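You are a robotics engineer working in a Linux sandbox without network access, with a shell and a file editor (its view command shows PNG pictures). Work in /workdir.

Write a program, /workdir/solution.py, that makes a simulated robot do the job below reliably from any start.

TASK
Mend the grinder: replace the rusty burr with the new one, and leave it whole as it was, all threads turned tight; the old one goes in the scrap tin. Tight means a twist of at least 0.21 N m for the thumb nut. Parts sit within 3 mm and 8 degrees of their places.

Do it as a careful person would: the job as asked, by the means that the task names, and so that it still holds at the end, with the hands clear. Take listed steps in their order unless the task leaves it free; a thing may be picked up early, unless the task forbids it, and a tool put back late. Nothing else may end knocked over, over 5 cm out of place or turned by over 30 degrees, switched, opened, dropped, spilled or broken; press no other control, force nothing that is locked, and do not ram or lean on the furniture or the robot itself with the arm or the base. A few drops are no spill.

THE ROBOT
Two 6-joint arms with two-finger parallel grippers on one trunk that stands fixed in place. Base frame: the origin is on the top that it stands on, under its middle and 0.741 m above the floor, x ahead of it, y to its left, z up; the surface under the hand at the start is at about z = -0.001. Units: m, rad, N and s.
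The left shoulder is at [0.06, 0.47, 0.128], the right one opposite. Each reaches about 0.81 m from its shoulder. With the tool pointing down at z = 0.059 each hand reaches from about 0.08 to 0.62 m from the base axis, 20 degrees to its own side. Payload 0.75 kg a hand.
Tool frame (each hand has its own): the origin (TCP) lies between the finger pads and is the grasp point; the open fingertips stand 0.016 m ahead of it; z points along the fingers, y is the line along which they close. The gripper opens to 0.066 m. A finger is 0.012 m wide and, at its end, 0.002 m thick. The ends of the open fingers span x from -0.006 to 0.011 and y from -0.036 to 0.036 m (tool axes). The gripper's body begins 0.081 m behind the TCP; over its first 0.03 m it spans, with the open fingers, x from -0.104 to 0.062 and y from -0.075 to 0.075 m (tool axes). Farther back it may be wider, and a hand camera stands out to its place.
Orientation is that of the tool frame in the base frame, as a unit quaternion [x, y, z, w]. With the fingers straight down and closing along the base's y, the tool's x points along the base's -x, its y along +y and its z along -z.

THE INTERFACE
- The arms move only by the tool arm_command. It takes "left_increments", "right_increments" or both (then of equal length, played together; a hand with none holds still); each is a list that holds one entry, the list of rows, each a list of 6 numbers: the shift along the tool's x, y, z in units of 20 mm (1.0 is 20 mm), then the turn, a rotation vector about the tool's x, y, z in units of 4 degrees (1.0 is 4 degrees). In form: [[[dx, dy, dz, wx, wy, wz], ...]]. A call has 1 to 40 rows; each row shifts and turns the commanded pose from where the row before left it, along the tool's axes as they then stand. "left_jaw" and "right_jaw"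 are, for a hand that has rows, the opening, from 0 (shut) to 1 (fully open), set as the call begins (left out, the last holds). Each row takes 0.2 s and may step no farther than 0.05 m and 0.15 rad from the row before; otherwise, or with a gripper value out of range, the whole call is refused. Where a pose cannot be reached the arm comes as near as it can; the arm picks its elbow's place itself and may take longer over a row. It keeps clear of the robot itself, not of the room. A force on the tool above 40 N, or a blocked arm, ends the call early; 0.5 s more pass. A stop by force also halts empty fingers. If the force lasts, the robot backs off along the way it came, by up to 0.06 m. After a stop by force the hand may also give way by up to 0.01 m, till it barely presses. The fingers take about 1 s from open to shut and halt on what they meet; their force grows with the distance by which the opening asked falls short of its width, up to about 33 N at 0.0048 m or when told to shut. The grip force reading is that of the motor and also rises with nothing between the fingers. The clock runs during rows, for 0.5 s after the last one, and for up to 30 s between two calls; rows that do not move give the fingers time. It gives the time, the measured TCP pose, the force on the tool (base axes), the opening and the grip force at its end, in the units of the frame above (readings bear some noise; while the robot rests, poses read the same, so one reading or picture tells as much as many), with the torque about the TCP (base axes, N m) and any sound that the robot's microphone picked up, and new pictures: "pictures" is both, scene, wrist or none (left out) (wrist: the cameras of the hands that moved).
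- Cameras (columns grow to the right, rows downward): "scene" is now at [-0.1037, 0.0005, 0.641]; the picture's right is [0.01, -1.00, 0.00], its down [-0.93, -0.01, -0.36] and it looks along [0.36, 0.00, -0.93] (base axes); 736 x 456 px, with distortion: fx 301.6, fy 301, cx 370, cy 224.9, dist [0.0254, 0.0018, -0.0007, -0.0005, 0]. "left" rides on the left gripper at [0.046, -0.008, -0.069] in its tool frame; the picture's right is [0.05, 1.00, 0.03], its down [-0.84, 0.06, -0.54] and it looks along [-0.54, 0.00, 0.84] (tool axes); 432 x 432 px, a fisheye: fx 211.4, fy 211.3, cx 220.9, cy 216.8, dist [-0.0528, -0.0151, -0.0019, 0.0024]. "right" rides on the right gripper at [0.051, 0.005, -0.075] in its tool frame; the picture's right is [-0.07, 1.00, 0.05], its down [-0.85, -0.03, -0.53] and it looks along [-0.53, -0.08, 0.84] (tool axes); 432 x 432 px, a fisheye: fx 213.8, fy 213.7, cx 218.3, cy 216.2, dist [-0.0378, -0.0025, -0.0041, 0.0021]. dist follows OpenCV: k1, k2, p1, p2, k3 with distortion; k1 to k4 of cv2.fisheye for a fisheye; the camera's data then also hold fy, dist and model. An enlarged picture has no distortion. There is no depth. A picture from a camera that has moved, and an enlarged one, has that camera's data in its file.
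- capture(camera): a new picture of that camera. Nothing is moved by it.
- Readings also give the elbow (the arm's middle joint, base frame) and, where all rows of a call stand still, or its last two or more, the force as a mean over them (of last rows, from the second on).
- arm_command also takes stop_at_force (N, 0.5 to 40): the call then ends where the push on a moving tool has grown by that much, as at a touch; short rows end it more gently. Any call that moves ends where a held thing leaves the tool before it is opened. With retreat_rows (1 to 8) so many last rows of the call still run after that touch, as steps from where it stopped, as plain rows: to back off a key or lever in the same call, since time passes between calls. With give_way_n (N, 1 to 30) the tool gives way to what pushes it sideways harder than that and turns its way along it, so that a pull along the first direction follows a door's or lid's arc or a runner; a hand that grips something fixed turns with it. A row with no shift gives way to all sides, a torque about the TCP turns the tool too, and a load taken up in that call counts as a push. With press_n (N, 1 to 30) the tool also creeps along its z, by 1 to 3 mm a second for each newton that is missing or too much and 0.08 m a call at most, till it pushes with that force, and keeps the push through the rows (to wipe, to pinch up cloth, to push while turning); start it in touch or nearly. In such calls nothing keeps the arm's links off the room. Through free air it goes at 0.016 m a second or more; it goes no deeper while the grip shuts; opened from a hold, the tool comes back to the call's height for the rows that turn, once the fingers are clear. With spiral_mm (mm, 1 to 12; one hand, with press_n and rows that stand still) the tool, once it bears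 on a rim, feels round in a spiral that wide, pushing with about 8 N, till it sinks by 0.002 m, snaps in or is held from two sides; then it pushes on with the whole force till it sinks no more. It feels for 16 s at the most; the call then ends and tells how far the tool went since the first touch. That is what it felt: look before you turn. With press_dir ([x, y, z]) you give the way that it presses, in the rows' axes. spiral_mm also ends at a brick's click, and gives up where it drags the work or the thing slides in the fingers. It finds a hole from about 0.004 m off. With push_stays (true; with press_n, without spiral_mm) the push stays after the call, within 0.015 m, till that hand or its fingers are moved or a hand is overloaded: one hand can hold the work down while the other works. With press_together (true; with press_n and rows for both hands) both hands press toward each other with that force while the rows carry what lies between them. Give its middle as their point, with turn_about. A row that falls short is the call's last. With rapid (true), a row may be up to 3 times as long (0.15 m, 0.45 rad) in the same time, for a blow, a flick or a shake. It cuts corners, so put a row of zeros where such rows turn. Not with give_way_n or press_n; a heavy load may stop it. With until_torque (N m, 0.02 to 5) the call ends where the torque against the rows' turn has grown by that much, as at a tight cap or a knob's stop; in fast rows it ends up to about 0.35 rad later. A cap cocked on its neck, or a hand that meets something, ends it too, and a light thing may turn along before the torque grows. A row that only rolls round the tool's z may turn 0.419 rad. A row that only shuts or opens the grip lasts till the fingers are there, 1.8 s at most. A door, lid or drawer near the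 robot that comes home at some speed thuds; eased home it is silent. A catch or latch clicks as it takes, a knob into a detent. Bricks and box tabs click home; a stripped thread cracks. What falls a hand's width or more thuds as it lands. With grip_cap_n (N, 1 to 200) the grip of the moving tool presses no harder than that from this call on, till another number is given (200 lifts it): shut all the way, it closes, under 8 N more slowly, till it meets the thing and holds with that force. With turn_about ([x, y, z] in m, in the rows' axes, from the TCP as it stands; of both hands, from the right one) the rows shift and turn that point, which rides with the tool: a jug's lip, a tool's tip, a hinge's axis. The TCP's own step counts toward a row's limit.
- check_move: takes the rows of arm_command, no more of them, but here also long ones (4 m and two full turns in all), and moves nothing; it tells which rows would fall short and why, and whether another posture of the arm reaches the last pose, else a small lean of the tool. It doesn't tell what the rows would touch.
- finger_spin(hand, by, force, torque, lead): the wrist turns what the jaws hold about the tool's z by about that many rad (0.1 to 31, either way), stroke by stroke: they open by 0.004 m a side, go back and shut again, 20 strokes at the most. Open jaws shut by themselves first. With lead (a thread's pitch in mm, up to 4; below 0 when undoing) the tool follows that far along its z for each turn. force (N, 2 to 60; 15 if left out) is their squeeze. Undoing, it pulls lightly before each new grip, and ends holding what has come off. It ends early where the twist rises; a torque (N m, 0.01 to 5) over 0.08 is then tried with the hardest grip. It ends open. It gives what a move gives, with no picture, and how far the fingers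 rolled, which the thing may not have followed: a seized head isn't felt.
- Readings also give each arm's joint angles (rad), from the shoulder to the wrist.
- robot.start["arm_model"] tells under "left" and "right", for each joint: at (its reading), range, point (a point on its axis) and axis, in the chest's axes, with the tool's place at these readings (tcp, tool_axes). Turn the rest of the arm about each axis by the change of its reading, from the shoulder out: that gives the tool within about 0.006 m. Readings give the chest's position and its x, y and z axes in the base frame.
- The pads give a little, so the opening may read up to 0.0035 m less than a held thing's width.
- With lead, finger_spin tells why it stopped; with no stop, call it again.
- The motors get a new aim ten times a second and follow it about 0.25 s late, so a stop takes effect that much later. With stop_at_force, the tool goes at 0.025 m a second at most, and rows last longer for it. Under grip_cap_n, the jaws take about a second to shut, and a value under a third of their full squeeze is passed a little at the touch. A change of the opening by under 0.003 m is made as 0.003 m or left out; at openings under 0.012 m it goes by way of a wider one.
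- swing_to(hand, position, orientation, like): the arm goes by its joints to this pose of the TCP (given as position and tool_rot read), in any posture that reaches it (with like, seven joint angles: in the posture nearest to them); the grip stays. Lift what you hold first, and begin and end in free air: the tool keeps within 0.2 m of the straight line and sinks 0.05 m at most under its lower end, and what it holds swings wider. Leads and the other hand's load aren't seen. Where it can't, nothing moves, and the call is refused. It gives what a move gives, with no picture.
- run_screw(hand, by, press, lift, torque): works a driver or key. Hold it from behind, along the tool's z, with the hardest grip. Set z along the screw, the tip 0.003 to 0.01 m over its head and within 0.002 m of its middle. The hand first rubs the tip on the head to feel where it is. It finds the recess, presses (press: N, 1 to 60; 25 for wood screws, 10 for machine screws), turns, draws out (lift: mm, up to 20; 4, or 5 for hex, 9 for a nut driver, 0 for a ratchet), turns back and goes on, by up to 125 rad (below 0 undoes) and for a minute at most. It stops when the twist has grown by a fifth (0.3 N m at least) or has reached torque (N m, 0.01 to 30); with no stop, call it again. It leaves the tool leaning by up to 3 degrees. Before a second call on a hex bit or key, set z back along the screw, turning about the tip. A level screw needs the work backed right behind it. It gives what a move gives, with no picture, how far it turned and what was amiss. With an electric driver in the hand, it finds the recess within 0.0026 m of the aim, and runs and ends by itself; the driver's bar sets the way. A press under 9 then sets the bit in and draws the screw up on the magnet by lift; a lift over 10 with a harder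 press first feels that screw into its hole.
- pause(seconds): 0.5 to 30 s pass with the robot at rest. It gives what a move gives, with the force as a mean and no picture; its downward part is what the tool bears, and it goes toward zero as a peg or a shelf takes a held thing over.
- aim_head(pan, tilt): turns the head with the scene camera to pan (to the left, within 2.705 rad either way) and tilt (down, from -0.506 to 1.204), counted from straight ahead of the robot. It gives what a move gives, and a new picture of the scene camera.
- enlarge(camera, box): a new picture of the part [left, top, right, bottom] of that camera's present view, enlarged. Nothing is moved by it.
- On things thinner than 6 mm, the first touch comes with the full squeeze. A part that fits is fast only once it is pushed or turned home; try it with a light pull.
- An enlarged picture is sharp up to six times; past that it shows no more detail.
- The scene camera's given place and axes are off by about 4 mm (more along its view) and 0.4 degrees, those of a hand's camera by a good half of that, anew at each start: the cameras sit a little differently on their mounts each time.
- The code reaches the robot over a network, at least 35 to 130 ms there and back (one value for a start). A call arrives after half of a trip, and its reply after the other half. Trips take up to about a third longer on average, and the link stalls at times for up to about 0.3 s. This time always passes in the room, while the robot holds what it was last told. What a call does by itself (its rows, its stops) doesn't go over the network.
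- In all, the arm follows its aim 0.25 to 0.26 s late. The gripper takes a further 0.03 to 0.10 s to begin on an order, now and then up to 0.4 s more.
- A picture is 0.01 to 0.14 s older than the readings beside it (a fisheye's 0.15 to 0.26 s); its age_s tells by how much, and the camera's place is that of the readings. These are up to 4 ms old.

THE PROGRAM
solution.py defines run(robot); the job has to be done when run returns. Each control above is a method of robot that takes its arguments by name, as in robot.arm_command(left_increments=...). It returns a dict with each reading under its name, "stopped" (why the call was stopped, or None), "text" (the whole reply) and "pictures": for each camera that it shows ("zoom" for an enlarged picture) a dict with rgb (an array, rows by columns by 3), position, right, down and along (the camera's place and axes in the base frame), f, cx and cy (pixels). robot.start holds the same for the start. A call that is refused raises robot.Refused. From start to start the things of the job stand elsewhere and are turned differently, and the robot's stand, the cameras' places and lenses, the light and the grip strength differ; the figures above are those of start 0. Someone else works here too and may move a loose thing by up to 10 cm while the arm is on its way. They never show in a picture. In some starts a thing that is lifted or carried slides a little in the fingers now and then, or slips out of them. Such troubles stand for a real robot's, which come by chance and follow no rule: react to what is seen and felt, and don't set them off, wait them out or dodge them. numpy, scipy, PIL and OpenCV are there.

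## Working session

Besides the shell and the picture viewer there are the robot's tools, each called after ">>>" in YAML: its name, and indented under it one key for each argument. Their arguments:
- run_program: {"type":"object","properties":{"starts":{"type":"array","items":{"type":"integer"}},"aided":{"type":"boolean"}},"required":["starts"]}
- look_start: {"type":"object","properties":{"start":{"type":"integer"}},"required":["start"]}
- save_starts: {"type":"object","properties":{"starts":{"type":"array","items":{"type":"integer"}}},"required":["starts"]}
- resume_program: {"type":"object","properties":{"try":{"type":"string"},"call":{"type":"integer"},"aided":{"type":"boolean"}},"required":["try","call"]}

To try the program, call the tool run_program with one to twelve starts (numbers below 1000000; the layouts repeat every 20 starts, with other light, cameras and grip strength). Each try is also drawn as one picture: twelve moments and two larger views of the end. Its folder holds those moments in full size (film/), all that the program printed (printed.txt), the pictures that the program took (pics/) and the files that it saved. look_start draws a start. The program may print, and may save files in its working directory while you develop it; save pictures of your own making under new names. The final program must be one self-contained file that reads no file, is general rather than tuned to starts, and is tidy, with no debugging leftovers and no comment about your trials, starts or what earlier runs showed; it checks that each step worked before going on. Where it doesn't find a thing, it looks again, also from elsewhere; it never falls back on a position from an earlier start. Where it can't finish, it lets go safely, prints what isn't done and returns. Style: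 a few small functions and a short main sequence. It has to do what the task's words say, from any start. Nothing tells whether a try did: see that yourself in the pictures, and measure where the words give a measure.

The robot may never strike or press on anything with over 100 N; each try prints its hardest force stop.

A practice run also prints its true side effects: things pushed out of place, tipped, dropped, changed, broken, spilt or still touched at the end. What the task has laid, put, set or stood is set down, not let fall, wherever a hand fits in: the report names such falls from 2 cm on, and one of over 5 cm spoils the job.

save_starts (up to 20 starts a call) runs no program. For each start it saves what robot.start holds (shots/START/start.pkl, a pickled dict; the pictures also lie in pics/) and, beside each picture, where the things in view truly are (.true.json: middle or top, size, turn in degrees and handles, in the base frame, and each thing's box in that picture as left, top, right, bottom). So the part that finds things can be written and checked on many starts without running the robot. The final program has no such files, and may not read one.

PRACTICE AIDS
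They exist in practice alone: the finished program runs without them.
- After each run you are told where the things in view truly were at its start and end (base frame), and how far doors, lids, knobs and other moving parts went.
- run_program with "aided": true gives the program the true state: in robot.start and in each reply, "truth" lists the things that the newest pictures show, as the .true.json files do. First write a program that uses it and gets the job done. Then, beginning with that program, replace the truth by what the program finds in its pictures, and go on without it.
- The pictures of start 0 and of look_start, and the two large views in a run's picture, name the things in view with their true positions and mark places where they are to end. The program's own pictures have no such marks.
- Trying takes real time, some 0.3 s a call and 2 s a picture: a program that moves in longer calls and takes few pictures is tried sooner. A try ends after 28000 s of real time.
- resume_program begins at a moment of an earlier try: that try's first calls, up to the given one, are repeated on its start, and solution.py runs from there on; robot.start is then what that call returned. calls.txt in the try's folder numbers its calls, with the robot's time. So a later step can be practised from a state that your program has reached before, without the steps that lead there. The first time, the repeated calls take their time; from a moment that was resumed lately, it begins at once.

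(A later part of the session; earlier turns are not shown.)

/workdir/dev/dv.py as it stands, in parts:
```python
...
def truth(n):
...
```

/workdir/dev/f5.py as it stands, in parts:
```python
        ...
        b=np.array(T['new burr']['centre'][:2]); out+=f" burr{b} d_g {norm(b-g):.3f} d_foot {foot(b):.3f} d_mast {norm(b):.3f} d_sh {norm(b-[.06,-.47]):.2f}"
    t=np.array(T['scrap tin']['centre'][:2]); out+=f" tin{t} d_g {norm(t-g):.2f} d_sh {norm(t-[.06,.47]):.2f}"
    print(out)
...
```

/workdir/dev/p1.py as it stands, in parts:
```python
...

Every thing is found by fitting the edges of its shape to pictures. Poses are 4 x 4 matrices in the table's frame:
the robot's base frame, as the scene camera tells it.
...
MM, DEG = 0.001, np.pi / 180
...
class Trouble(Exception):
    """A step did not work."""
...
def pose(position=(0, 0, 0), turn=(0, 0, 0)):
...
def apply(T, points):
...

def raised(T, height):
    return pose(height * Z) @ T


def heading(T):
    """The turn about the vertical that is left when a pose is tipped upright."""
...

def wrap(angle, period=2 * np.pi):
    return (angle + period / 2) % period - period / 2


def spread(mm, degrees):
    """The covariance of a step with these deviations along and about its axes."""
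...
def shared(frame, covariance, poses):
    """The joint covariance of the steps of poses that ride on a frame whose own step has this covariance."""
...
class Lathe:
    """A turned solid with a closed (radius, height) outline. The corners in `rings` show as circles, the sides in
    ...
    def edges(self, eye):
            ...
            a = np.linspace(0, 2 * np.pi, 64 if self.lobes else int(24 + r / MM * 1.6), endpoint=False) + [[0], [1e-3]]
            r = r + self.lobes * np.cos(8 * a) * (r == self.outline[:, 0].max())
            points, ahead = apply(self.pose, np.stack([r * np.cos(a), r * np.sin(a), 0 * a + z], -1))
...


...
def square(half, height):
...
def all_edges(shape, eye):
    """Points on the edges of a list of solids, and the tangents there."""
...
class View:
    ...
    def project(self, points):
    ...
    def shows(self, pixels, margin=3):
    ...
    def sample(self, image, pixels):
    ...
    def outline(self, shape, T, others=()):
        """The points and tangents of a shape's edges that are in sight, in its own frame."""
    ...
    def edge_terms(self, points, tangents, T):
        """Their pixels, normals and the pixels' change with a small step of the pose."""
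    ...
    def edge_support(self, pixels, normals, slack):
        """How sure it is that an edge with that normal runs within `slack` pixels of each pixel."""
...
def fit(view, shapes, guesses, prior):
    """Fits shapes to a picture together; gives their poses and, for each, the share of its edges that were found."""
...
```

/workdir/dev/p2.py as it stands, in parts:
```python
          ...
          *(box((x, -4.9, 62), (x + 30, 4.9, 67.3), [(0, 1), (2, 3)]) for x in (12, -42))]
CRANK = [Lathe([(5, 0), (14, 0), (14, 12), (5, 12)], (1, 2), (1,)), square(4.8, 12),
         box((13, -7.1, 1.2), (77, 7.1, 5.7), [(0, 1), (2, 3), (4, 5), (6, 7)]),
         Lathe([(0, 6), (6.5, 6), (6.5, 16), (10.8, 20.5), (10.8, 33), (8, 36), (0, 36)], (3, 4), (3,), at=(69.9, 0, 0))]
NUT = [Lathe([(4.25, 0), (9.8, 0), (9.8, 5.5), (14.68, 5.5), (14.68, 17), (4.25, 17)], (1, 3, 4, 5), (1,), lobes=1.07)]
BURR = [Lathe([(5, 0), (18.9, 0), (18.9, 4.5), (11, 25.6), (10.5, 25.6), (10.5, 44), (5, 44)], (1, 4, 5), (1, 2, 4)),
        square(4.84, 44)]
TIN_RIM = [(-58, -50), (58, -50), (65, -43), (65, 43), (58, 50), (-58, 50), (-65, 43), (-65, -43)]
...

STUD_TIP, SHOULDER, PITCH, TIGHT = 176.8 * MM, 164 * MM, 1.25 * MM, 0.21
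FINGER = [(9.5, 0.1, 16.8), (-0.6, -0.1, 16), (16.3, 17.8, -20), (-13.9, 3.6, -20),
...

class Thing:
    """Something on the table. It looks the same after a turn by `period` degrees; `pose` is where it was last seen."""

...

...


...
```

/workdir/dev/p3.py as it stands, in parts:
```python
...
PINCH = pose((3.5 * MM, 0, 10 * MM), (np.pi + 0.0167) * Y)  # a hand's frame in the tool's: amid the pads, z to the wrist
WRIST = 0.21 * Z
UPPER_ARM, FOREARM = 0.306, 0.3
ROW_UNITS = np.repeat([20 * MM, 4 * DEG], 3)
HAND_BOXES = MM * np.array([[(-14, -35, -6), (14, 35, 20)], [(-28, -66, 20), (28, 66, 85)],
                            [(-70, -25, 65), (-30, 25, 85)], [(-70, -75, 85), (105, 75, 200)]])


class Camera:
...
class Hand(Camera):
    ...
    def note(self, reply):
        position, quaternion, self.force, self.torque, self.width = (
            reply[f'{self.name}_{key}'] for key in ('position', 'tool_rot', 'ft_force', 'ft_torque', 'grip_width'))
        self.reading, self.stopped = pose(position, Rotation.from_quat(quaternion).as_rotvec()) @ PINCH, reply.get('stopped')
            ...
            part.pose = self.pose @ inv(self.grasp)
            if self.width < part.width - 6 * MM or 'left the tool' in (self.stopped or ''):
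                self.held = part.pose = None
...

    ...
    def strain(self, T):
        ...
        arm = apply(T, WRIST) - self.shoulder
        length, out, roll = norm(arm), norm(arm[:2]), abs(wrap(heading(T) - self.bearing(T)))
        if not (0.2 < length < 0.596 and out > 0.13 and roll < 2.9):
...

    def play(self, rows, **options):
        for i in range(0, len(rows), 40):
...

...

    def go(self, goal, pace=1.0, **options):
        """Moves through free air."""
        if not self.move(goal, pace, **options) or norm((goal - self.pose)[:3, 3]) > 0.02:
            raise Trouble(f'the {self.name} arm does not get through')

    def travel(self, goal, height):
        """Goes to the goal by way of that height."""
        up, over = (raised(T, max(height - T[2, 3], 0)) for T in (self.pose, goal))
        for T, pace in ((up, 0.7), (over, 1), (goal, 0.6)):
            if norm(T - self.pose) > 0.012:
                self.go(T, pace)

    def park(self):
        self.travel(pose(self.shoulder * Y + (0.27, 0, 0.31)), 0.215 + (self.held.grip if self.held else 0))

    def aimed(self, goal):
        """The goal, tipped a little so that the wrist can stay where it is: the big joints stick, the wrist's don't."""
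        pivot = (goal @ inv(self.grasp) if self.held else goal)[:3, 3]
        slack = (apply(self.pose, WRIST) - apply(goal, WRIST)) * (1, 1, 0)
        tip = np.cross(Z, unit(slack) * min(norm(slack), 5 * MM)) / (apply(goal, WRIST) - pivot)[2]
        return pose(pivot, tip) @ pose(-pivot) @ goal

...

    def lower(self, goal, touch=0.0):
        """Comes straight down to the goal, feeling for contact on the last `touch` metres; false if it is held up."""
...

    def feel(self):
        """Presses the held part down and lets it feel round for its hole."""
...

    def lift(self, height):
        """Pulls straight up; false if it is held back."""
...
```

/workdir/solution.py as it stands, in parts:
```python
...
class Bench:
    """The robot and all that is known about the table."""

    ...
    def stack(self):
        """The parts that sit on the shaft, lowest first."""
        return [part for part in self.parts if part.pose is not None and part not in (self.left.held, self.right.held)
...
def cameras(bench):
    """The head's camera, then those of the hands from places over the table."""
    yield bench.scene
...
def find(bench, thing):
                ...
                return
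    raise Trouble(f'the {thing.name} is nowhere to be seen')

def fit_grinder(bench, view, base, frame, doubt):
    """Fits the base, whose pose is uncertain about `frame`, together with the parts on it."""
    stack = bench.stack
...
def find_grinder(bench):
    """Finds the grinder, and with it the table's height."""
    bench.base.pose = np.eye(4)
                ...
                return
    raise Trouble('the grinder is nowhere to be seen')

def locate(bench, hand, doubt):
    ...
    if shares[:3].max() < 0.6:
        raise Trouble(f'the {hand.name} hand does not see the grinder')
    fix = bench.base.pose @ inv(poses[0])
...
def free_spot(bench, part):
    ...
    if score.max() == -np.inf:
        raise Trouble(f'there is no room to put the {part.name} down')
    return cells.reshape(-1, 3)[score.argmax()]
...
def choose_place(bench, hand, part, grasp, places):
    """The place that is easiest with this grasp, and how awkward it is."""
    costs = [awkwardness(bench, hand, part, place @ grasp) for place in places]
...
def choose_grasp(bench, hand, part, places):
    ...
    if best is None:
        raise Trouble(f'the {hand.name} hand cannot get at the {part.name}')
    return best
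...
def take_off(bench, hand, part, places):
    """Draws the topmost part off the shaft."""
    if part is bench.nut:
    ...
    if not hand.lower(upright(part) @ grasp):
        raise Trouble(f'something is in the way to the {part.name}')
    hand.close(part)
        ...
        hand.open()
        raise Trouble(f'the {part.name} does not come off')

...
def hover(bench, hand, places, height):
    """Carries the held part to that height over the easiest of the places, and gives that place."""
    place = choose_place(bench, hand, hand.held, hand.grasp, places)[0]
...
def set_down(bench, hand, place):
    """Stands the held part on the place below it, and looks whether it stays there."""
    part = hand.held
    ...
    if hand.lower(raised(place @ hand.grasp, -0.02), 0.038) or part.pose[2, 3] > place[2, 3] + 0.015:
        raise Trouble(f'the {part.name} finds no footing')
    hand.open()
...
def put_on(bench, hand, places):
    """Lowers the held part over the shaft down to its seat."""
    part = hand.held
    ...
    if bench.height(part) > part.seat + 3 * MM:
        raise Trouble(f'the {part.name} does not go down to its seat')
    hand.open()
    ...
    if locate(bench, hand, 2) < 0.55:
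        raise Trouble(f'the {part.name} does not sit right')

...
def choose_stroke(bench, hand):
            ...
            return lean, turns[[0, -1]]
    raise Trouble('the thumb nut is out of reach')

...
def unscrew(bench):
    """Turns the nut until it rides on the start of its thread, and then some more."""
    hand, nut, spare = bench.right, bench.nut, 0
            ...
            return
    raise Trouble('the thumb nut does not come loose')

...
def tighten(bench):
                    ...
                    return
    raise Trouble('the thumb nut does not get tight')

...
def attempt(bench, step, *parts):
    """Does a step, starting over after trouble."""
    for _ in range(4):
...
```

View /workdir/runs/016_start16/film.png

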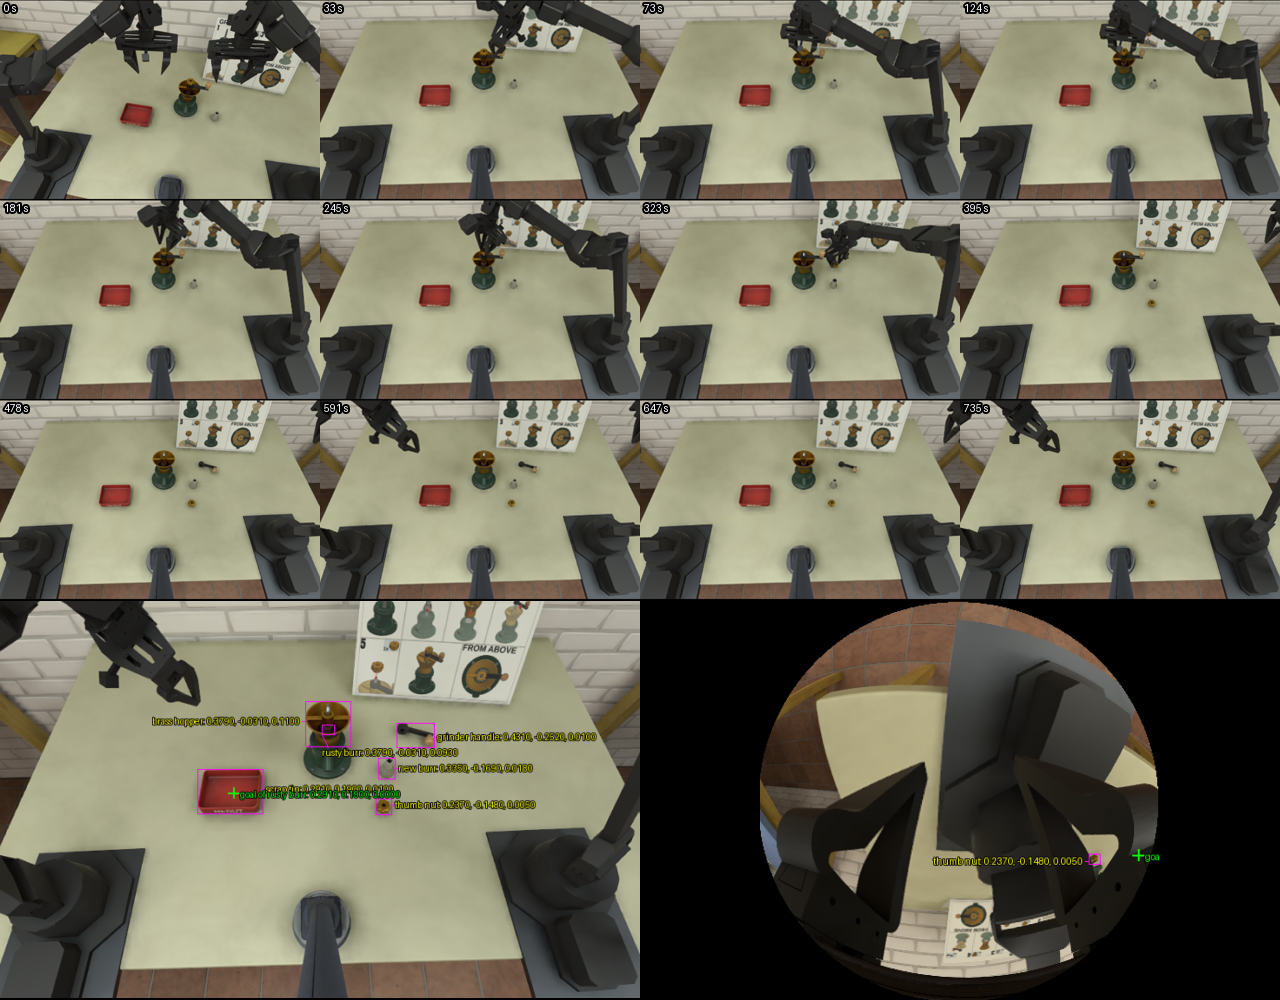

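```bash
cd /workdir/dev; cp p2.py old/p2_b.py; cp p3.py old/p3_b.py; cp p4.py old/p4_b.py; python3 - <<'E'
s=open('p1.py').read()
s=s.replace("r = r + self.lobes * np.cos(8 * a)","r = r - self.lobes * np.cos(8 * a)")
s=s.replace('''def raised(T, height):
    return pose(height * Z) @ T

''','''def raised(T, height, up=Z):
    return pose(height * up) @ T


def tilt(T):
    return np.arccos(np.clip(T[2, 2], -1, 1))

''')
open('p1.py','w').write(s)
s=open('p2.py').read()
s=s.replace("(1, 3, 4, 5), (1,), lobes","range(6), (1,), lobes")
s=s.replace("square(4.8, 12),","square(4.8, 0), square(4.8, 12),")
s=s.replace("        square(4.84, 44)]","        square(4.84, 0), square(4.84, 44)]")
a=s.index('class Thing:')
s=s[:a]+'''def pinches(point, twists, leans):
    """Poses of a hand that pinches a part at this point (mm), turned against it and leaning by these degrees."""
    return [pose(np.array(point) * MM, twist * DEG * Z) @ pose(turn=-lean * DEG * Y) for twist in twists for lean in leans]


class Thing:
    """Something on the table. It looks the same after a turn by `period` degrees and may lie tipped over by one of `tips`
    (degrees about x, then y). `pose` is where it was last seen."""

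    def __init__(self, name, shape, period, tips=()):
        self.name, self.shape, self.period, self.pose = name, shape, period * DEG, None
        self.points = all_edges(shape, X)[0]
        self.middle = (self.points.min(0) + self.points.max(0)) / 2
        self.radius = norm(self.points - self.middle, axis=1).max()
        self.spins = turns(min(30, period / 2), period) if period < 360 else [np.eye(4)]
        tipped = [pose(turn=y * DEG * Y) @ pose(turn=x * DEG * X) @ pose(-self.middle) for x, y in ((0, 0), *tips)]
        self.stances = [raised(T, -self.bottom(T)) for T in tipped]

    def bottom(self, T):
        return apply(T, self.points)[:, 2].min()

    def aspects(self):
        """The ways in which it may lie on a spot that look different from afar."""
        return [turn @ stance for stance in self.stances
                for turn in turns(15, 360 if abs(stance[2, 2]) < 0.9 else self.period / DEG if self.period > 2 else 1)]


class Part(Thing):
    """A part that goes on the shaft, at the height `seat` with this `play` (mm, degrees); its hole begins `mouth` over its
    foot. `grasps` are for fitting it, `rescues` for getting it back on its foot."""

    def __init__(self, name, shape, period, tips, seat, play, grasps, rescues, mouth=0):
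        super().__init__(name, shape, period, tips)
        self.seat, self.mouth, self.play, self.grasps, self.rescues = seat * MM, mouth * MM, spread(*play), grasps, rescues


def make_parts():
    """The rusty and the new burr, the hopper, the crank and the thumb nut."""
    steep, all_round, flats = range(-55, 70, 5), range(0, 360, 15), range(0, 360, 45)
    return [*(Part(name, BURR, 90, [(102, 0)], 75, (0.3, (0.5, 0.5, 4)),
                   pinches(35 * Z, all_round, range(0, 50, 10)), pinches(37 * Z, all_round, steep))
              for name in ('rusty burr', 'new burr')),
            Part('hopper', HOPPER, 180, [(74, 0)], 75, (0.5, (0.5, 0.5, 6)),
                 pinches(68 * Z, (-25, 0, 25, 155, 180, 205), range(0, 50, 10)),
                 pinches(71 * Z, (-35, -18, 0, 18, 35, 145, 162, 180, 198, 215), steep), mouth=54),
            Part('crank', CRANK, 360, [(81, 5), (-81, 5)], 154, ((0.4, 0.4, 1), (1.5, 5, 4)),
                 pinches(8.5 * Z, (160, 180, 200), (0, 10, 20)), pinches((70, 0, 28), all_round, steep)),
            Part('thumb nut', NUT, 45, [(90, 0), (180, 0)], 171.5, ((0.3, 0.3, 1.5), (1, 1, 15)),
                 pinches(NUT_GRIP * Z, flats, (0, 10, 20)), pinches(11 * Z, flats, (-127, -37, -20, 0, 20, 40, 53, 143)))]
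'''
s=s.replace("STUD_TIP, SHOULDER, PITCH, TIGHT = 176.8 * MM, 164 * MM, 1.25 * MM, 0.21","STUD_TIP, SHOULDER, PITCH, NUT_GRIP, TIGHT = 176.8 * MM, 164 * MM, 1.25 * MM, 10.5, 0.21")
open('p2.py','w').write(s)
s=open('p1.py').read()
s=s.replace('''def wrap(angle''','''def turns(stride, period=360):
    return [pose(turn=angle * DEG * Z) for angle in np.arange(0, period - 0.5, stride)]


def wrap(angle''')
open('p1.py','w').write(s)

s=open('p3.py').read()
s=s.replace('''HAND_BOXES = MM * np.array([[(-14, -35, -6), (14, 35, 20)], [(-28, -66, 20), (28, 66, 85)],
                            [(-70, -25, 65), (-30, 25, 85)], [(-70, -75, 85), (105, 75, 200)]])
''','''HAND_BOXES = MM * np.array([[(-14, -38, -6), (14, 38, 20)], [(-28, -66, 20), (28, 66, 90)],
                            [(-62, -25, 76), (-30, 25, 90)], [(-62, -75, 90), (108, 75, 200)]])
FINGERTIPS = MM * np.array([(0, -28, -6), (0, 28, -6)])
KNUCKLES = MM * np.array([(x, side * y, z) for x, y, z in ((-62, 25, 76), (-62, 75, 90), (108, 75, 90)) for side in (1, -1)])
''')
s=s.replace("if self.width < part.width - 6 * MM or","if self.width < 15 * MM or")
a=s.index("        length, out, roll ="); b=s.index("    def play(")
s=s[:a]+'''        length, out, bearing = norm(arm), norm(arm[:2]), self.bearing(T)
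        if not (0.2 < length < 0.596 and out > 0.13):
            return np.inf
        slope = np.arctan2(arm[2], out) - np.arccos((length ** 2 + FOREARM ** 2 - UPPER_ARM ** 2) / (2 * length * FOREARM))
        forearm = Rotation.from_euler('ZY', (bearing, -np.pi / 2 - slope))
        swivel, bend, roll = np.abs((forearm.inv() * Rotation.from_matrix(T[:3, :3])).as_euler('ZYZ'))
        roll = max(roll, abs(wrap(heading(T) - bearing)))
        return 0.15 * roll + 10 * max(length - 0.56, 0) if swivel < 1.8 and 0.4 < bend < 2.14 and roll < 2.9 else np.inf

'''+s[b:]
a=s.index("    def go("); b=s.index("    def aimed(")
s=s[:a]+'''    def go(self, goal, pace=1.0, **options):
        """Moves through free air, making up for what the joints' friction swallows."""
        for _ in range(3):
            if not self.move(goal, pace, **options):
                break
            if norm((goal - self.pose)[:3, 3]) < 10 * MM:
                return
        raise Trouble(f'the {self.name} arm does not get through')

    def travel(self, goal, height):
        """Goes to the goal by a way on which the hand and what it holds stay over that height."""
        height += self.grasp[2, 3] if self.held else 15 * MM
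        up, over = (raised(T, max(height - T[2, 3], 0)) for T in (self.pose, goal))
        for T, pace in ((up, 0.7), (over, 1), (goal, 0.5)):
            if norm((T - self.pose)[:3, 3]) > 6 * MM or norm(T - self.pose) > 0.05:
                self.go(T, pace)

    def park(self):
        self.travel(pose(self.shoulder * Y + (0.27, 0, 0.31)), 0.21)

'''+s[b:]
a=s.index("    def lower("); b=s.index("    def feel(")
s=s[:a]+'''    def lower(self, goal, touch=0.0, up=Z, guided=False):
        """Comes straight down to the goal, feeling for contact on the last `touch` metres; false if it is held up.
        A part that is `guided` by the shaft is not steered sideways."""
        unloaded, before = self.force @ up, np.inf
        for _ in range(70):
            left = (self.pose - goal)[:3, 3] @ up
            if left < 0.7 * MM:
                return True
            if left > touch:
                unloaded = self.force @ up
            elif self.force @ up > unloaded + 7 and before - left < 1.2 * MM:
                return False
            before, near = left, left < touch + 15 * MM
            stride = min(left, (3 if left > touch + 4 * MM else 2) * MM) if near else min(25 * MM, left - touch - 12 * MM)
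            target = raised(self.pose, -stride, up) if guided else raised(goal, left - stride, up)
            if not self.move(self.aimed(target) if near and not guided else target, 0.3):
                return False
        raise Trouble(f'the {self.name} arm does not get down')

'''+s[b:]
a=s.index("    def lift(")
s=s[:a]+'''    def lift(self, height, up=Z):
        """Pulls straight up; false if it is held back."""
        start = self.pose
        return all(self.move(raised(start, h, up), 0.4) for h in np.linspace(0, height, int(height / (20 * MM)) + 3)[1:])

    def open(self):
        self.held = None
        self.play([np.zeros(6)], **{f'{self.name}_jaw': 0.78})

    def close(self, part):
        self.play([np.zeros(6)], **{f'{self.name}_jaw': 0})
        if not 17 * MM < self.width < 33 * MM:
            self.open()
            raise Trouble(f'the fingers missed the {part.name}')
        self.held, self.grasp = part, inv(part.pose) @ self.pose

    def see_held(self):
        """Measures how the part sits in the fingers; false if it cannot be made out."""
        part = self.held
        view = self.look(apply(part.pose, self.grasp[:3, 3] * (1, 1, 0) + part.middle * Z), min(part.radius + 10 * MM, 55 * MM))
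        for doubt in (1, 5):
            prior = shared(self.pose, doubt * spread((3, 1, 3), (2, 6, 6)), [part.pose])
            (seen,), (share,) = fit(view, [part.shape], [part.pose], prior)
            if share > 0.58:
                part.pose, self.grasp = seen, inv(seen) @ self.pose
                return True
        return False
'''
s=s.replace("            reply[f'{self.name}_{key}'] for key in","            np.array(reply[f'{self.name}_{key}']) for key in")
open('p3.py','w').write(s)
E
cat > p4.py <<'E'


# ---------------------------------------------------------------- finding things

class Bench:
    """The robot and all that is known about the table."""

    def __init__(self, robot):
        self.left, self.right = self.hands = Hand(robot, 'left'), Hand(robot, 'right')
        self.scene = Camera(robot, 'scene', robot.aim_head(pan=-0.05, tilt=1.1)['pictures']['scene'])
        self.base, self.tin = Thing('grinder', BASE, 360), Thing('scrap tin', TIN, 180)
        self.old, self.new, self.hopper, self.crank, self.nut = self.parts = make_parts()
        self.troubles = (Trouble, robot.Refused)

    @property
    def table(self):
        return self.base.pose[2, 3]

    @property
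    def clear_height(self):
        return self.table + STUD_TIP + 22 * MM

    @property
    def stack(self):
        """The parts that sit on the shaft, lowest first."""
        return [part for part in self.parts if part.pose is not None and not self.holds(part)
                and norm((part.pose - self.base.pose)[:2, 3]) < 15 * MM]

    def holds(self, thing):
        return thing in (self.left.held, self.right.held)

    def height(self, part):
        return part.pose[2, 3] - self.table

    def twist(self, part):
        return heading(inv(self.base.pose) @ part.pose)

    def on_shaft(self, height, twist=0):
        return self.base.pose @ pose(height * Z, twist * Z)

    def blinds(self, *but):
        return [(thing.shape, thing.pose) for thing in (self.base, *self.parts) if thing.pose is not None and thing not in but]


def chart(view, table):
    """A grid of points on the table, and how far each lies inside the bare part of it (below zero: outside)."""
    cells = np.moveaxis(np.mgrid[-0.25:0.62:0.004, -0.7:0.6:0.004, table:0.5], 0, -1)[:, :, 0]
    pixels = view.project(cells)
    contrast = cv2.morphologyEx(np.log(view.sample(view.tones, pixels)), cv2.MORPH_GRADIENT, np.ones((3, 3))).max(2)
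    even = view.shows(pixels) & (contrast < 0.1)
    patches = cv2.connectedComponents(np.uint8(even), connectivity=4)[1]
    bare = np.uint8(patches == np.bincount(patches[even], minlength=1).argmax())
    return cells, 0.004 * (cv2.distanceTransform(bare, cv2.DIST_L2, 5) - cv2.distanceTransform(1 - bare, cv2.DIST_L2, 5))


def sweep(view, thing, table):
    """The few poses on the table in which a thing fits the picture best, best first."""
    cells, room = (grid[::15, ::15] for grid in chart(view, table))
    offsets = np.mgrid[-10:11, -10:11, :1].reshape(3, -1).T * 3 * MM
    found = []
    for T in (pose(cell) @ aspect for aspect in thing.aspects() for cell in cells[(room < 0.045) & (room > -0.07)]):
        points, tangents = view.outline(thing.shape, T)
        if len(points) > 30:
            pixels, normals, slopes = view.edge_terms(points, tangents, T)
            pixels = pixels + np.moveaxis(slopes[..., :3] @ (offsets @ T[:3, :3]).T, -1, 0)
            score = (view.edge_support(pixels, normals, 2) - view.edge_support(pixels, normals[:, ::-1] * (1, -1), 2)).mean(1)
            found.append((score.max(), pose(offsets[score.argmax()]) @ T))
    poses = []
    for _, T in sorted(found, key=lambda candidate: -candidate[0]):
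        if len(poses) < 8 and all(norm((T - other)[:3, 3]) > 0.03 or abs(tilt(T) - tilt(other)) > 0.5 or
                                  T[:3, 2] @ other[:3, 2] < 0 for other in poses):
            poses.append(T)
    return poses


def is_rusty(view, burr):
    red, green, _ = np.median(view.sample(view.tones - 25, view.project(apply(burr, BURR[0].outline[1:5, 1:] * Z))[None])[0], 0)
    return red > 1.4 * green


def sight(bench, camera, thing, guesses, doubt, spin=False):
    """Looks for a loose thing within `doubt` mm of some guesses; if it is there, notes the pose that fits best."""
    best, found = 0.62, False
    for guess in guesses:
        middle = apply(guess, thing.middle)
        view = camera.look(middle, thing.radius + (5 + 2 * doubt) * MM, bench.blinds(thing))
        loose = spread((doubt, doubt, 1.5 if camera is bench.scene else min(doubt, 6)), (2, 2, 10))
        for T in (guess @ turn for turn in (thing.spins if spin else thing.spins[:1])):
            (seen,), (share,) = fit(view, [thing.shape], [T], shared(pose(middle), loose, [T]) + spread(0, (0, 0, 8)))
            if share > best and (thing.shape is not BURR or is_rusty(view, seen) == (thing is bench.old)):
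                thing.pose, best, found = seen, share, True
    return found


def cameras(bench):
    """The head's camera, then those of the hands from places over the table."""
    yield bench.scene
    for hand, x, y in ((bench.right, 0.28, -0.2), (bench.left, 0.28, 0.2), (bench.right, 0.14, -0.24), (bench.left, 0.14, 0.24)):
        hand.travel(pose((x, y, 0.29), hand.bearing(pose((x, y, 0))) * Z), bench.clear_height)
        yield hand
        hand.park()


def find(bench, thing):
    """Looks for a loose thing where it was last seen, else searches the shaft and the table for it."""
    if bench.holds(thing) or thing in bench.stack or thing.pose is not None and sight(bench, bench.scene, thing, [thing.pose], 6):
        return
    thing.pose = None
    perches = [bench.on_shaft(height) for height in (thing.seat, SHOULDER - thing.mouth)] if thing in bench.parts else []
    for camera in cameras(bench):
        if sight(bench, camera, thing, sweep(camera.glance(), thing, bench.table) + perches, 4, spin=True):
            return
    raise Trouble(f'the {thing.name} is nowhere to be seen')


def fit_grinder(bench, view, base, frame, doubt):
    """Fits the base, whose pose is uncertain about `frame`, together with the parts on it."""
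    stack, guesses = bench.stack, [base]
    for part in stack:
        seated = part is not bench.nut and bench.height(part) < part.seat + 6 * MM
        guesses.append(base @ pose((part.seat if seated else bench.height(part)) * Z, bench.twist(part) * Z))
    prior = shared(frame, doubt, guesses) + block_diag(spread(0.01, 0.01), *(part.play for part in stack))
    return fit(view, [thing.shape for thing in (bench.base, *stack)], guesses, prior)


def find_grinder(bench):
    """Finds the grinder, and with it the table's height."""
    bench.base.pose = np.eye(4)
    stack = [bench.old, bench.hopper, bench.crank, bench.nut]
    for part in stack:
        part.pose = pose(min(part.seat, SHOULDER + 2 * MM) * Z)
    body = Thing('grinder', [BASE[0], *(Lathe(s.outline / MM, s.rings, s.limbs, at=(0, 0, 75)) for s in HOPPER[:2])], 1)
    for camera in cameras(bench):
        for guess in sweep(camera.glance(), body, 0):
            view = camera.look(apply(guess, 0.1 * Z), 0.12)
            (guess,), (share,) = fit(view, [body.shape], [guess], spread(8, (0.5, 0.5, 1)))
            if share > 0.6:
                guesses = [pose(guess[:3, 3]) @ turn for turn in turns(24)]
                poses, _ = max((fit_grinder(bench, view, T, T, spread(2, (0.5, 0.5, 10))) for T in guesses),
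                               key=lambda result: result[1].sum())
                bench.base.pose = pose(poses[0][:3, 3], heading(poses[0]) * Z)
                for part, T in zip(stack, poses[1:]):
                    part.pose = bench.base.pose @ inv(poses[0]) @ T
                return
    raise Trouble('the grinder is nowhere to be seen')


def locate(bench, hand, doubt):
    """Measures where the hand is against the grinder, and how the parts sit on it; true if the topmost is seen there."""
    stack = bench.stack
    view = hand.look(apply(bench.base.pose, 0.125 * Z), 0.07 + doubt * MM, bench.blinds(bench.base, *stack))
    poses, shares = fit_grinder(bench, view, bench.base.pose, hand.pose, spread(doubt, 0.35 * doubt))
    if shares[:3].max() < 0.6:
        raise Trouble(f'the {hand.name} hand does not see the grinder')
    fix = bench.base.pose @ inv(poses[0])
    hand.correct(fix @ hand.pose)
    for part, T in zip(stack, poses[1:]):
        part.pose = fix @ T
    return shares[-1] > 0.55


def confirm(bench, hand, part, doubt):
    """Makes sure that a part is on top of the grinder."""
    if not locate(bench, hand, doubt):
        part.pose = None
        raise Trouble(f'the {part.name} is not on the shaft')


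def free_places(bench, hand, part, stance):
    """Ways to put a part in that stance on a bare spot, well away from all else and in easy reach."""
    cells, room = chart(bench.scene.glance(), bench.table)
    for thing in (bench.base, bench.tin, *bench.parts):
        if thing.pose is not None and not bench.holds(thing):
            room = np.minimum(room, norm((cells - apply(thing.pose, thing.middle))[..., :2], axis=2) - thing.radius)
    reach, from_mast, from_grinder = (norm((cells - point)[..., :2], axis=2)
                                      for point in (hand.shoulder, -0.03 * X, bench.base.pose[:3, 3]))
    score = (np.minimum(room - part.radius, 0.055) + np.minimum(from_mast - 0.22, 0) + 0.5 * np.minimum(reach - 0.27, 0)
             - 0.1 * from_grinder)
    score[(reach < 0.21) | (reach > 0.45) | (room < part.radius + 0.01)] = -np.inf
    if score.max() == -np.inf:
        raise Trouble(f'there is no room to put the {part.name} down')
    alike = turns(part.period / DEG) if tilt(stance) > 0.5 else [np.eye(4)]
    return [pose(cells.reshape(-1, 3)[score.argmax()]) @ turn @ stance @ spin for turn in turns(20) for spin in alike]


# ---------------------------------------------------------------- choosing grasps

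def obstacles(bench, part, place):
    """Points on the robot's mast and on the things that a hand may run into when it has the part at that place."""
    ring = np.array([turn[:3, 0] for turn in turns(30)])
    points = [t * bench.scene.lens.pose[:3, 3] + ring * (0.05 if t < 0.07 else 0.035) for t in np.arange(0, 0.8, 0.03)]
    beneath = (bench.base, *bench.stack) if norm((place - bench.base.pose)[:2, 3]) < 0.03 else ()
    return np.vstack(points + [apply(thing.pose, thing.points[::2]) for thing in (bench.base, *bench.parts)
                               if thing.pose is not None and thing not in (part, *beneath)])


def awkwardness(bench, hand, part, place, grasp):
    """How hard it is to get at the part in that place with that grasp; infinite where it cannot be done."""
    T, floor = place @ grasp, part.bottom(place)
    gap = apply(T, KNUCKLES)[:, 2].min() - floor
    if gap < 6 * MM or apply(T, FINGERTIPS)[:, 2].min() < floor:
        return np.inf
    rise = max(bench.clear_height + grasp[2, 3] - T[2, 3], 0)
    way = [raised(T, h) for h in np.linspace(0, rise, 4)]
    if floor < bench.table + 0.04:
        way += [raised(T @ pose(STANDOFF * Z), h) for h in (0, rise / 2)]
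    strain = max(map(hand.strain, way))
    if strain < np.inf:
        points = obstacles(bench, part, place)
        p = np.vstack([apply(inv(W), points) for W in way])[:, None]
        gap = min(gap, norm(np.maximum(np.maximum(HAND_BOXES[:, 0] - p, p - HAND_BOXES[:, 1]), 0), axis=2).min())
    return strain + 0.5 * tilt(T) + 40 * max(0.03 - gap, 0) if gap > 4 * MM else np.inf


def choose_place(bench, hand, part, grasp, places):
    """The place that is easiest with this grasp, and how awkward it is."""
    costs = [awkwardness(bench, hand, part, place, grasp) for place in places]
    return places[np.argmin(costs)], min(costs)


def choose_grasp(bench, hand, part, grasps, places):
    """The grasp that best suits both where the part is and one of the places that it is to go to, if any does."""
    costs = [awkwardness(bench, hand, part, part.pose, grasp) for grasp in grasps]
    best, least = None, np.inf
    for i in np.argsort(costs):
        if costs[i] < least - 0.1:
            cost = costs[i] + choose_place(bench, hand, part, grasps[i], places)[1]
            best, least = (grasps[i], cost) if cost < least else (best, least)
    return best


def need_grasp(bench, hand, part, grasps, places):
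    grasp = choose_grasp(bench, hand, part, grasps, places)
    if grasp is None:
        raise Trouble(f'the {hand.name} hand cannot get at the {part.name}')
    return grasp


# ---------------------------------------------------------------- taking and putting

def face_grinder(bench, hand):
    """Brings the open hand to where it sees the whole grinder, and finds out where it truly is."""
    facing = pose(bench.base.pose[:3, 3], hand.bearing(bench.base.pose) * Z)
    views = [facing @ pose((-0.03 - 0.1 * lean, 0, 0.245 - 0.05 * lean), -lean * Y) for lean in (0.1, 0.3, 0.5, 0.7)]
    hand.open()
    hand.travel(min(views, key=hand.strain), bench.clear_height)
    locate(bench, hand, 9)


def come_over(bench, hand, part, grasp):
    """Brings the hand over a part on the shaft and looks at it closely; gives the hand's pose at that grasp."""
    def goal():
        return pose(apply(part.pose, grasp[:3, 3]), heading(part.pose) * Z) @ pose(-grasp[:3, 3]) @ grasp

    hand.travel(raised(goal(), bench.clear_height + 5 * MM - goal()[2, 3]), bench.clear_height - 10 * MM)
    confirm(bench, hand, part, 3)
    return goal()


def take_off(bench, hand, part, places):
    """Draws the topmost part off the shaft."""
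    if part is bench.nut:
        unscrew(bench, hand)
    face_grinder(bench, hand)
    if not hand.lower(come_over(bench, hand, part, need_grasp(bench, hand, part, part.grasps, places))):
        raise Trouble(f'something is in the way to the {part.name}')
    hand.close(part)
    if not hand.lift(bench.clear_height - part.pose[2, 3]):
        hand.open()
        raise Trouble(f'the {part.name} does not come off')


def look_again(bench, hand, thing, doubt, spin=False):
    if not sight(bench, hand, thing, [thing.pose], doubt, spin):
        thing.pose = None
        raise Trouble(f'the {thing.name} is not where it should be')


def pick_up(bench, hand, part, grasps, places):
    """Takes a part from the table, looking at it twice on the way in."""
    hand.open()
    hand.travel(part.pose @ need_grasp(bench, hand, part, grasps, places) @ pose(STANDOFF * Z), bench.clear_height)
    look_again(bench, hand, part, 10, spin=True)
    grasp = need_grasp(bench, hand, part, grasps, places)
    ready = part.pose @ grasp @ pose(STANDOFF * Z)
    hand.travel(ready, bench.clear_height if norm(ready - hand.pose) > 0.6 else 0)
    hand.go(part.pose @ grasp @ pose(0.035 * Z), 0.5)
    look_again(bench, hand, part, 4)
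    if not hand.lower(part.pose @ grasp, up=(part.pose @ grasp)[:3, 2]):
        raise Trouble(f'something is in the way to the {part.name}')
    hand.close(part)


def hover(bench, hand, places, height):
    """Carries the held part to that height over the easiest of the places, and gives that place."""
    place = choose_place(bench, hand, hand.held, hand.grasp, places)[0]
    hand.travel(raised(place @ hand.grasp, height), bench.clear_height)
    return place


def set_down(bench, hand, place):
    """Stands the held part on the place below it, and looks whether it stays there."""
    part = hand.held
    hand.see_held()
    hand.go(raised(place @ hand.grasp, 0.035), 0.5)
    if hand.lower(raised(place @ hand.grasp, -0.025), 0.043) or part.pose[2, 3] > place[2, 3] + 0.018:
        raise Trouble(f'the {part.name} finds no footing')
    hand.open()
    hand.lift(0.06, hand.pose[:3, 2])
    look_again(bench, hand, part, 4)


def rescue(bench, hand, part):
    """Moves a part that lies badly to a free spot, turning it up to a quarter turn toward its foot."""
    hand.park()
    places = free_places(bench, hand, part, part.stances[int(tilt(part.pose) > 2.3)])
    pick_up(bench, hand, part, part.rescues, places)
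    set_down(bench, hand, hover(bench, hand, places, 0.05))


def fetch(bench, hand, part, places):
    """Gets a part into the hand, wherever it is, with a grasp that suits one of the places."""
    if part in bench.stack:
        take_off(bench, hand, part, places)
    elif hand.held is not part:
        for _ in range(2):
            if tilt(part.pose) > 0.5 or choose_grasp(bench, hand, part, part.grasps, places) is None:
                rescue(bench, hand, part)
        pick_up(bench, hand, part, part.grasps, places)


def put_away(bench, hand):
    """Sets down what the hand holds on a free spot."""
    hand.park()
    set_down(bench, hand, hover(bench, hand, free_places(bench, hand, hand.held, hand.held.stances[0]), 0.05))


def line_up(bench, hand, seat):
    """Brings the held part exactly over the stud."""
    part, over = hand.held, raised(seat, STUD_TIP + 18 * MM - hand.held.seat)
    aside = [over @ hand.grasp @ pose(side * (15 * MM + part.middle[2] / 2) * Y) for side in (1.3, -1.3)]
    hand.travel(min(aside, key=hand.strain), bench.clear_height)
    if not hand.see_held() or awkwardness(bench, hand, part, seat, hand.grasp) == np.inf:
        put_away(bench, hand)
        raise Trouble(f'the {part.name} sits askew in the fingers')
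    locate(bench, hand, 6)
    hand.go(over @ hand.grasp, 0.5)
    hand.see_held()
    hand.settle(over @ hand.grasp, 0.7 * MM)


def put_on(bench, hand, seat):
    """Lowers the held part over the shaft down to its seat."""
    part = hand.held
    line_up(bench, hand, seat)
    entry, through = STUD_TIP - part.mouth - part.seat, max(SHOULDER - part.mouth - 4 * MM - part.seat, 2 * MM)
    for _ in range(3):
        if not hand.lower(raised(seat, through) @ hand.grasp, entry - through + 2 * MM):
            hand.feel()
    if bench.height(part) < part.seat + through + 2 * MM:
        hand.lower(raised(seat, -8 * MM) @ hand.grasp, 12 * MM, guided=True)
    if bench.height(part) > part.seat + 3 * MM:
        raise Trouble(f'the {part.name} does not go down to its seat')
    hand.open()
    hand.lift(bench.clear_height + 10 * MM - hand.pose[2, 3])


# ---------------------------------------------------------------- the nut

def at_nut(bench, height, twist, lean):
    return bench.on_shaft(height + NUT_GRIP * MM, twist) @ pose(turn=-lean * Y)


def choose_stroke(bench, hand):
    """The hand's lean, and its twists at the two ends of the longest stroke round the shaft that the arm allows."""
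    ahead = hand.bearing(bench.base.pose) - heading(bench.base.pose)
    for arc, lean in np.radians([(315, 0), (135, 12), (90, 12), (90, 22)]):
        twists = ahead + np.linspace(-arc, arc, 9) / 2
        if all(hand.strain(at_nut(bench, bench.nut.seat + 3 * MM, twist, lean)) < np.inf for twist in twists):
            return lean, twists[[0, -1]]
    raise Trouble('the thumb nut is out of reach')


def come_down_to_nut(bench, hand):
    nut = bench.nut
    face_grinder(bench, hand)
    lean, ends = choose_stroke(bench, hand)
    hand.lower(raised(come_over(bench, hand, nut, inv(nut.pose) @ at_nut(bench, bench.height(nut), ends.mean(), lean)), 3 * MM))
    return lean, ends


def grip_nut(bench, hand, lean, first, last):
    """Takes the nut by the flats next to the twist `first`; gives the turn that is left until `last`."""
    nut = bench.nut
    hand.go(at_nut(bench, bench.height(nut), first, lean), 1 if lean else 1.8, rapid=True)
    confirm(bench, hand, nut, 2)
    near = first + np.sign(last - first) * 17 * DEG
    twist = near + wrap(bench.twist(nut) - near, nut.period)
    hand.settle(at_nut(bench, bench.height(nut), twist, lean), 1.3 * MM)
    hand.close(nut)
    return last - twist


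def turn_nut(bench, hand, turn, rise, **options):
    axis = bench.base.pose[:3, 3]
    return hand.move(pose(axis + rise * Z, turn * Z) @ pose(-axis) @ hand.pose, **options)


def unscrew(bench, hand):
    """Turns the nut until it rides on the start of its thread, and then some more."""
    nut, spare = bench.nut, 0
    lean, (first, last) = come_down_to_nut(bench, hand)
    for _ in range(45):
        turn = grip_nut(bench, hand, lean, first, last)
        short = nut.seat - bench.height(nut)
        turn_nut(bench, hand, turn, np.clip(short, 0, PITCH * turn / (2 * np.pi)))
        hand.open()
        spare += turn if short < 0.7 * MM else 0
        if spare > 1.5 * np.pi:
            return
    raise Trouble('the thumb nut does not come loose')


def wring(bench, hand):
    """Turns the nut on by small steps; true once the twist reads twice what counts as tight, as friction adds to it."""
    twists = [0]
    while len(twists) < 40 and min(twists[-2:]) < 2 * TIGHT:
        turn_nut(bench, hand, -DEG, 0)
        twists.append(hand.torque[2])
    hand.open()
    return min(twists[-2:]) >= 2 * TIGHT


# ---------------------------------------------------------------- the steps of the job

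def survey(bench, base):
    for hand in bench.hands:
        hand.calibrate()
    find_grinder(bench)


def lay_aside(bench, part):
    hand = bench.right
    find(bench, part)
    if part in bench.stack or hand.held is part:
        places = free_places(bench, hand, part, part.stances[0])
        fetch(bench, hand, part, places)
        set_down(bench, hand, hover(bench, hand, places, 0.05))


def in_tin(bench, part):
    return np.all(np.abs(apply(inv(bench.tin.pose) @ part.pose, part.middle)) < (0.06, 0.045, 0.04))


def scrap(bench, part):
    hand, tin = bench.left, bench.tin
    find(bench, tin)
    find(bench, part)
    if not in_tin(bench, part):
        places = [pose(apply(tin.pose, 4 * MM * Z)) @ turn for turn in turns(20)]
        fetch(bench, hand, part, places)
        place = hover(bench, hand, places, 0.1)
        hand.see_held()
        look_again(bench, hand, tin, 10)
        set_down(bench, hand, pose(apply(tin.pose, 4 * MM * Z), heading(place) * Z))
        hand.park()
        find(bench, tin)
    if not in_tin(bench, part):
        raise Trouble(f'the {part.name} is not in the scrap tin')


def is_seated(bench, part):
    confirm(bench, bench.right, part, 3)
    return bench.height(part) < part.seat + 2 * MM and (part is bench.nut or abs(wrap(bench.twist(part), part.period)) < 6 * DEG)


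def mount(bench, part):
    hand = bench.right
    find(bench, part)
    if part in bench.stack:
        face_grinder(bench, hand)
        if is_seated(bench, part):
            return
    seats = [bench.on_shaft(part.seat) @ turn for turn in turns(part.period / DEG)]
    fetch(bench, hand, part, seats)
    put_on(bench, hand, choose_place(bench, hand, part, hand.grasp, seats)[0])
    if not is_seated(bench, part):
        raise Trouble(f'the {part.name} does not sit right')


def tighten(bench, nut):
    hand = bench.right
    if nut not in bench.stack:
        mount(bench, nut)
    lean, (last, first) = come_down_to_nut(bench, hand)
    for _ in range(45):
        turn = grip_nut(bench, hand, lean, first, last)
        pace = 0.4 if bench.height(nut) < SHOULDER + 2 * PITCH else 1
        free = turn_nut(bench, hand, turn, PITCH * turn / (2 * np.pi), pace=pace, until_torque=0.15)
        hand.open()
        if not free:
            grip_nut(bench, hand, lean, (first + last) / 2 + 45 * DEG, last)
            if wring(bench, hand):
                confirm(bench, hand, nut, 2)
                if bench.height(nut) < SHOULDER + 2 * MM:
                    return
    raise Trouble('the thumb nut does not get tight')


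def clear(bench):
    for hand in bench.hands:
        hand.park()


def attempt(bench, job, thing):
    """Does a step, starting over after trouble."""
    for _ in range(6):
        try:
            clear(bench)
            return job(bench, thing)
        except bench.troubles as trouble:
            last = trouble
    raise last


def run(robot):
    bench = Bench(robot)
    steps = [(survey, bench.base), (lay_aside, bench.nut), (lay_aside, bench.crank), (lay_aside, bench.hopper),
             (scrap, bench.old), (mount, bench.new), (mount, bench.hopper), (mount, bench.crank), (mount, bench.nut),
             (tighten, bench.nut)]
    for job, thing in steps:
        attempt(bench, job, thing)
    clear(bench)
E
sed -i 's/^WRIST = 0.21 \* Z/WRIST, STANDOFF = 0.21 * Z, 0.085/' p3.py
cat > t3.py <<'E'
from dv import *
class R:
    Refused=KeyError
    def __init__(s,n): s.start=start(n)
    def aim_head(s,**k): return s.start
    def capture(s,camera): return s.start
def setup(n):
    T=truth(n); b=Bench(R(n)); g=np.array(T['brass hopper']['centre']); tz=g[2]-0.114; yaw=T['brass hopper']['yaw']*DEG
    b.base.pose=pose((g[0],g[1],tz),yaw*Z)
    for p in (b.old,b.hopper,b.crank,b.nut): p.pose=b.on_shaft(p.seat)
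    return T,b,tz
if __name__=='__main__':
  for n in range(20):
    T,b,tz=setup(n); out=[]; t0=time.time()
    for th,name in ((b.new,'new burr'),(b.tin,'scrap tin')):
        c=sweep(b.scene.lens,th,tz); out.append(str([i for i,P in enumerate(c) if norm(P[:2,3]-T[name]['centre'][:2])<0.015 and tilt(P)<0.3][:1]))
    out.append(f'{time.time()-t0:.0f}s')
    def plan(h,p,pl):
        gr=choose_grasp(b,h,p,p.grasps,pl)
        if gr is None: out.append('NONE'); p.pose=pl[0]; return
        P,c=choose_place(b,h,p,gr,pl); c0=awkwardness(b,h,p,p.pose,gr); p.pose=P
        out.append(f'{p.name[:3]} {c0:.1f}+{c:.1f} L{tilt(gr)/DEG:.0f}')
    for p in (b.nut,b.crank,b.hopper): plan(b.right,p,free_places(b,b.right,p,p.stances[0]))
    b.new.pose=pose((*T['new burr']['centre'][:2],tz),T['new burr']['yaw']*DEG*Z)
    plan(b.left,b.old,[pose((*T['scrap tin']['centre'][:2],tz+.004))@t for t in turns(20)])
    for p in (b.new,b.hopper,b.crank,b.nut): plan(b.right,p,[b.on_shaft(p.seat) @ t for t in turns(p.period / DEG)])
    print(n,*out,f'{time.time()-t0:.0f}s',sep='|',flush=True)
E
time python3 t3.py
```

```text
0|[]|[0]|21s|thu 0.3+0.2 L0|cra 0.1+0.1 L10|hop 0.2+0.2 L20|rus 0.0+0.0 L0|new 0.2+0.1 L10|hop 0.2+0.2 L20|cra 0.1+0.1 L10|thu 0.2+0.3 L0|22s
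1|[1]|[0]|19s|thu 0.0+0.0 L0|cra 0.0+0.0 L0|hop 0.0+0.0 L0|rus 0.5+0.2 L20|new 0.0+0.1 L0|hop 0.0+0.0 L0|cra 0.0+0.0 L0|thu 0.0+0.0 L0|20s
2|[2]|[0]|20s|thu 0.0+0.1 L0|cra 0.0+0.0 L0|hop 0.0+0.0 L0|rus 0.3+0.2 L20|new 0.2+0.3 L20|hop 0.0+0.0 L0|cra 0.0+0.0 L0|thu 0.1+0.0 L0|21s
3|[2]|[0]|19s|thu 0.0+0.0 L0|cra 0.0+0.0 L0|hop 0.0+0.0 L0|rus 0.5+0.5 L30|new 0.6+0.1 L0|hop 0.0+0.0 L0|cra 0.0+0.0 L0|thu 0.0+0.0 L0|20s
4|[0]|[]|18s|thu 0.0+0.3 L0|cra 0.0+0.0 L0|hop 0.0+0.0 L0|rus 0.3+0.2 L20|new 0.2+0.2 L10|hop 0.0+0.0 L0|cra 0.0+0.0 L0|thu 0.3+0.0 L0|19s
5|[]|[0]|18s|thu 0.0+0.0 L0|cra 0.0+0.0 L0|hop 0.0+0.0 L0|rus 0.4+0.2 L20|new 0.9+0.1 L0|hop 0.0+0.0 L0|cra 0.0+0.0 L0|thu 0.0+0.0 L0|19s
6|[3]|[0]|13s|thu 0.2+0.1 L10|cra 0.2+0.1 L10|hop 0.3+0.2 L20|rus 0.5+0.4 L30|new 0.7+0.2 L20|hop 0.2+0.3 L20|cra 0.1+0.2 L10|thu 0.1+0.2 L10|14s
7|[0]|[0]|15s|thu 0.0+0.2 L0|cra 0.1+0.0 L0|hop 0.1+0.0 L0|rus 0.4+0.6 L40|new 0.5+0.2 L20|hop 0.0+0.1 L0|cra 0.0+0.1 L0|thu 0.2+0.0 L0|16s
8|[]|[0]|16s|thu 0.2+0.2 L20|cra 0.3+0.1 L10|hop 0.3+0.2 L20|rus 0.3+0.2 L20|new 0.3+0.4 L10|hop 0.2+0.3 L20|cra 0.1+0.3 L10|thu 0.2+0.2 L20|17s
9|[3]|[0]|12s|thu 0.0+0.1 L0|cra 0.0+0.0 L0|hop 0.1+0.1 L10|rus 0.4+0.4 L30|new 0.0+0.2 L0|hop 0.1+0.1 L10|cra 0.0+0.0 L0|thu 0.1+0.0 L0|13s
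10|[1]|[0]|19s|thu 0.0+0.1 L0|cra 0.0+0.0 L0|hop 0.1+0.0 L0|rus 0.2+0.1 L10|new 0.0+0.1 L0|hop 0.0+0.1 L0|cra 0.0+0.0 L0|thu 0.1+0.0 L0|20s
11|[]|[0]|13s|thu 0.2+0.3 L10|cra 0.1+0.1 L10|hop 0.2+0.2 L20|rus 0.2+0.2 L20|new 0.3+0.3 L20|hop 0.2+0.2 L20|cra 0.1+0.1 L10|thu 0.3+0.2 L10|14s
12|[0]|[0]|18s|thu 0.0+0.3 L0|cra 0.0+0.0 L0|hop 0.1+0.1 L10|rus 0.1+0.0 L0|new 0.0+0.1 L0|hop 0.1+0.1 L10|cra 0.0+0.0 L0|thu 0.3+0.0 L0|19s
13|[0]|[0]|16s|thu 0.2+0.3 L0|cra 0.1+0.1 L10|hop 0.2+0.2 L20|rus 0.1+0.1 L10|new 0.6+0.3 L20|hop 0.2+0.2 L20|cra 0.0+0.2 L0|thu 0.3+0.2 L0|17s
14|[2]|[0]|18s|thu 0.1+0.0 L0|cra 0.0+0.0 L0|hop 0.0+0.0 L0|rus 0.5+0.2 L20|new 0.0+0.1 L0|hop 0.0+0.0 L0|cra 0.0+0.0 L0|thu 0.0+0.1 L0|19s
15|[0]|[0]|18s|thu 0.0+0.1 L0|cra 0.0+0.0 L0|hop 0.1+0.1 L10|rus 0.1+0.1 L10|new 0.0+0.0 L0|hop 0.1+0.1 L10|cra 0.0+0.0 L0|thu 0.1+0.0 L0|19s
16|[6]|[0]|13s|thu 0.2+0.2 L20|cra 0.2+0.2 L20|hop 0.4+0.2 L20|rus 0.4+0.4 L30|new 0.2+0.4 L10|hop 0.2+0.4 L20|cra 0.2+0.2 L20|thu 0.2+0.2 L20|14s
17|[1]|[0]|14s|thu 0.2+0.3 L20|cra 0.1+0.1 L10|hop 0.2+0.2 L20|rus 0.0+0.0 L0|new 0.5+0.4 L30|hop 0.2+0.2 L20|cra 0.1+0.1 L10|thu 0.3+0.2 L20|15s
18|[]|[0]|15s|thu 0.2+0.2 L20|cra 0.2+0.1 L10|hop 0.3+0.2 L20|rus 0.5+0.2 L20|new 0.2+0.3 L20|hop 0.2+0.3 L20|cra 0.1+0.2 L10|thu 0.2+0.2 L20|16s
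19|[1]|[0]|13s|thu 0.1+0.1 L10|cra 0.1+0.1 L10|hop 0.3+0.1 L10|rus 0.3+0.5 L30|new 0.2+0.1 L10|hop 0.1+0.3 L10|cra 0.0+0.2 L0|thu 0.0+0.2 L0|14s
real	5m49.326s
user	5m48.781s
sys	0m0.261s
```

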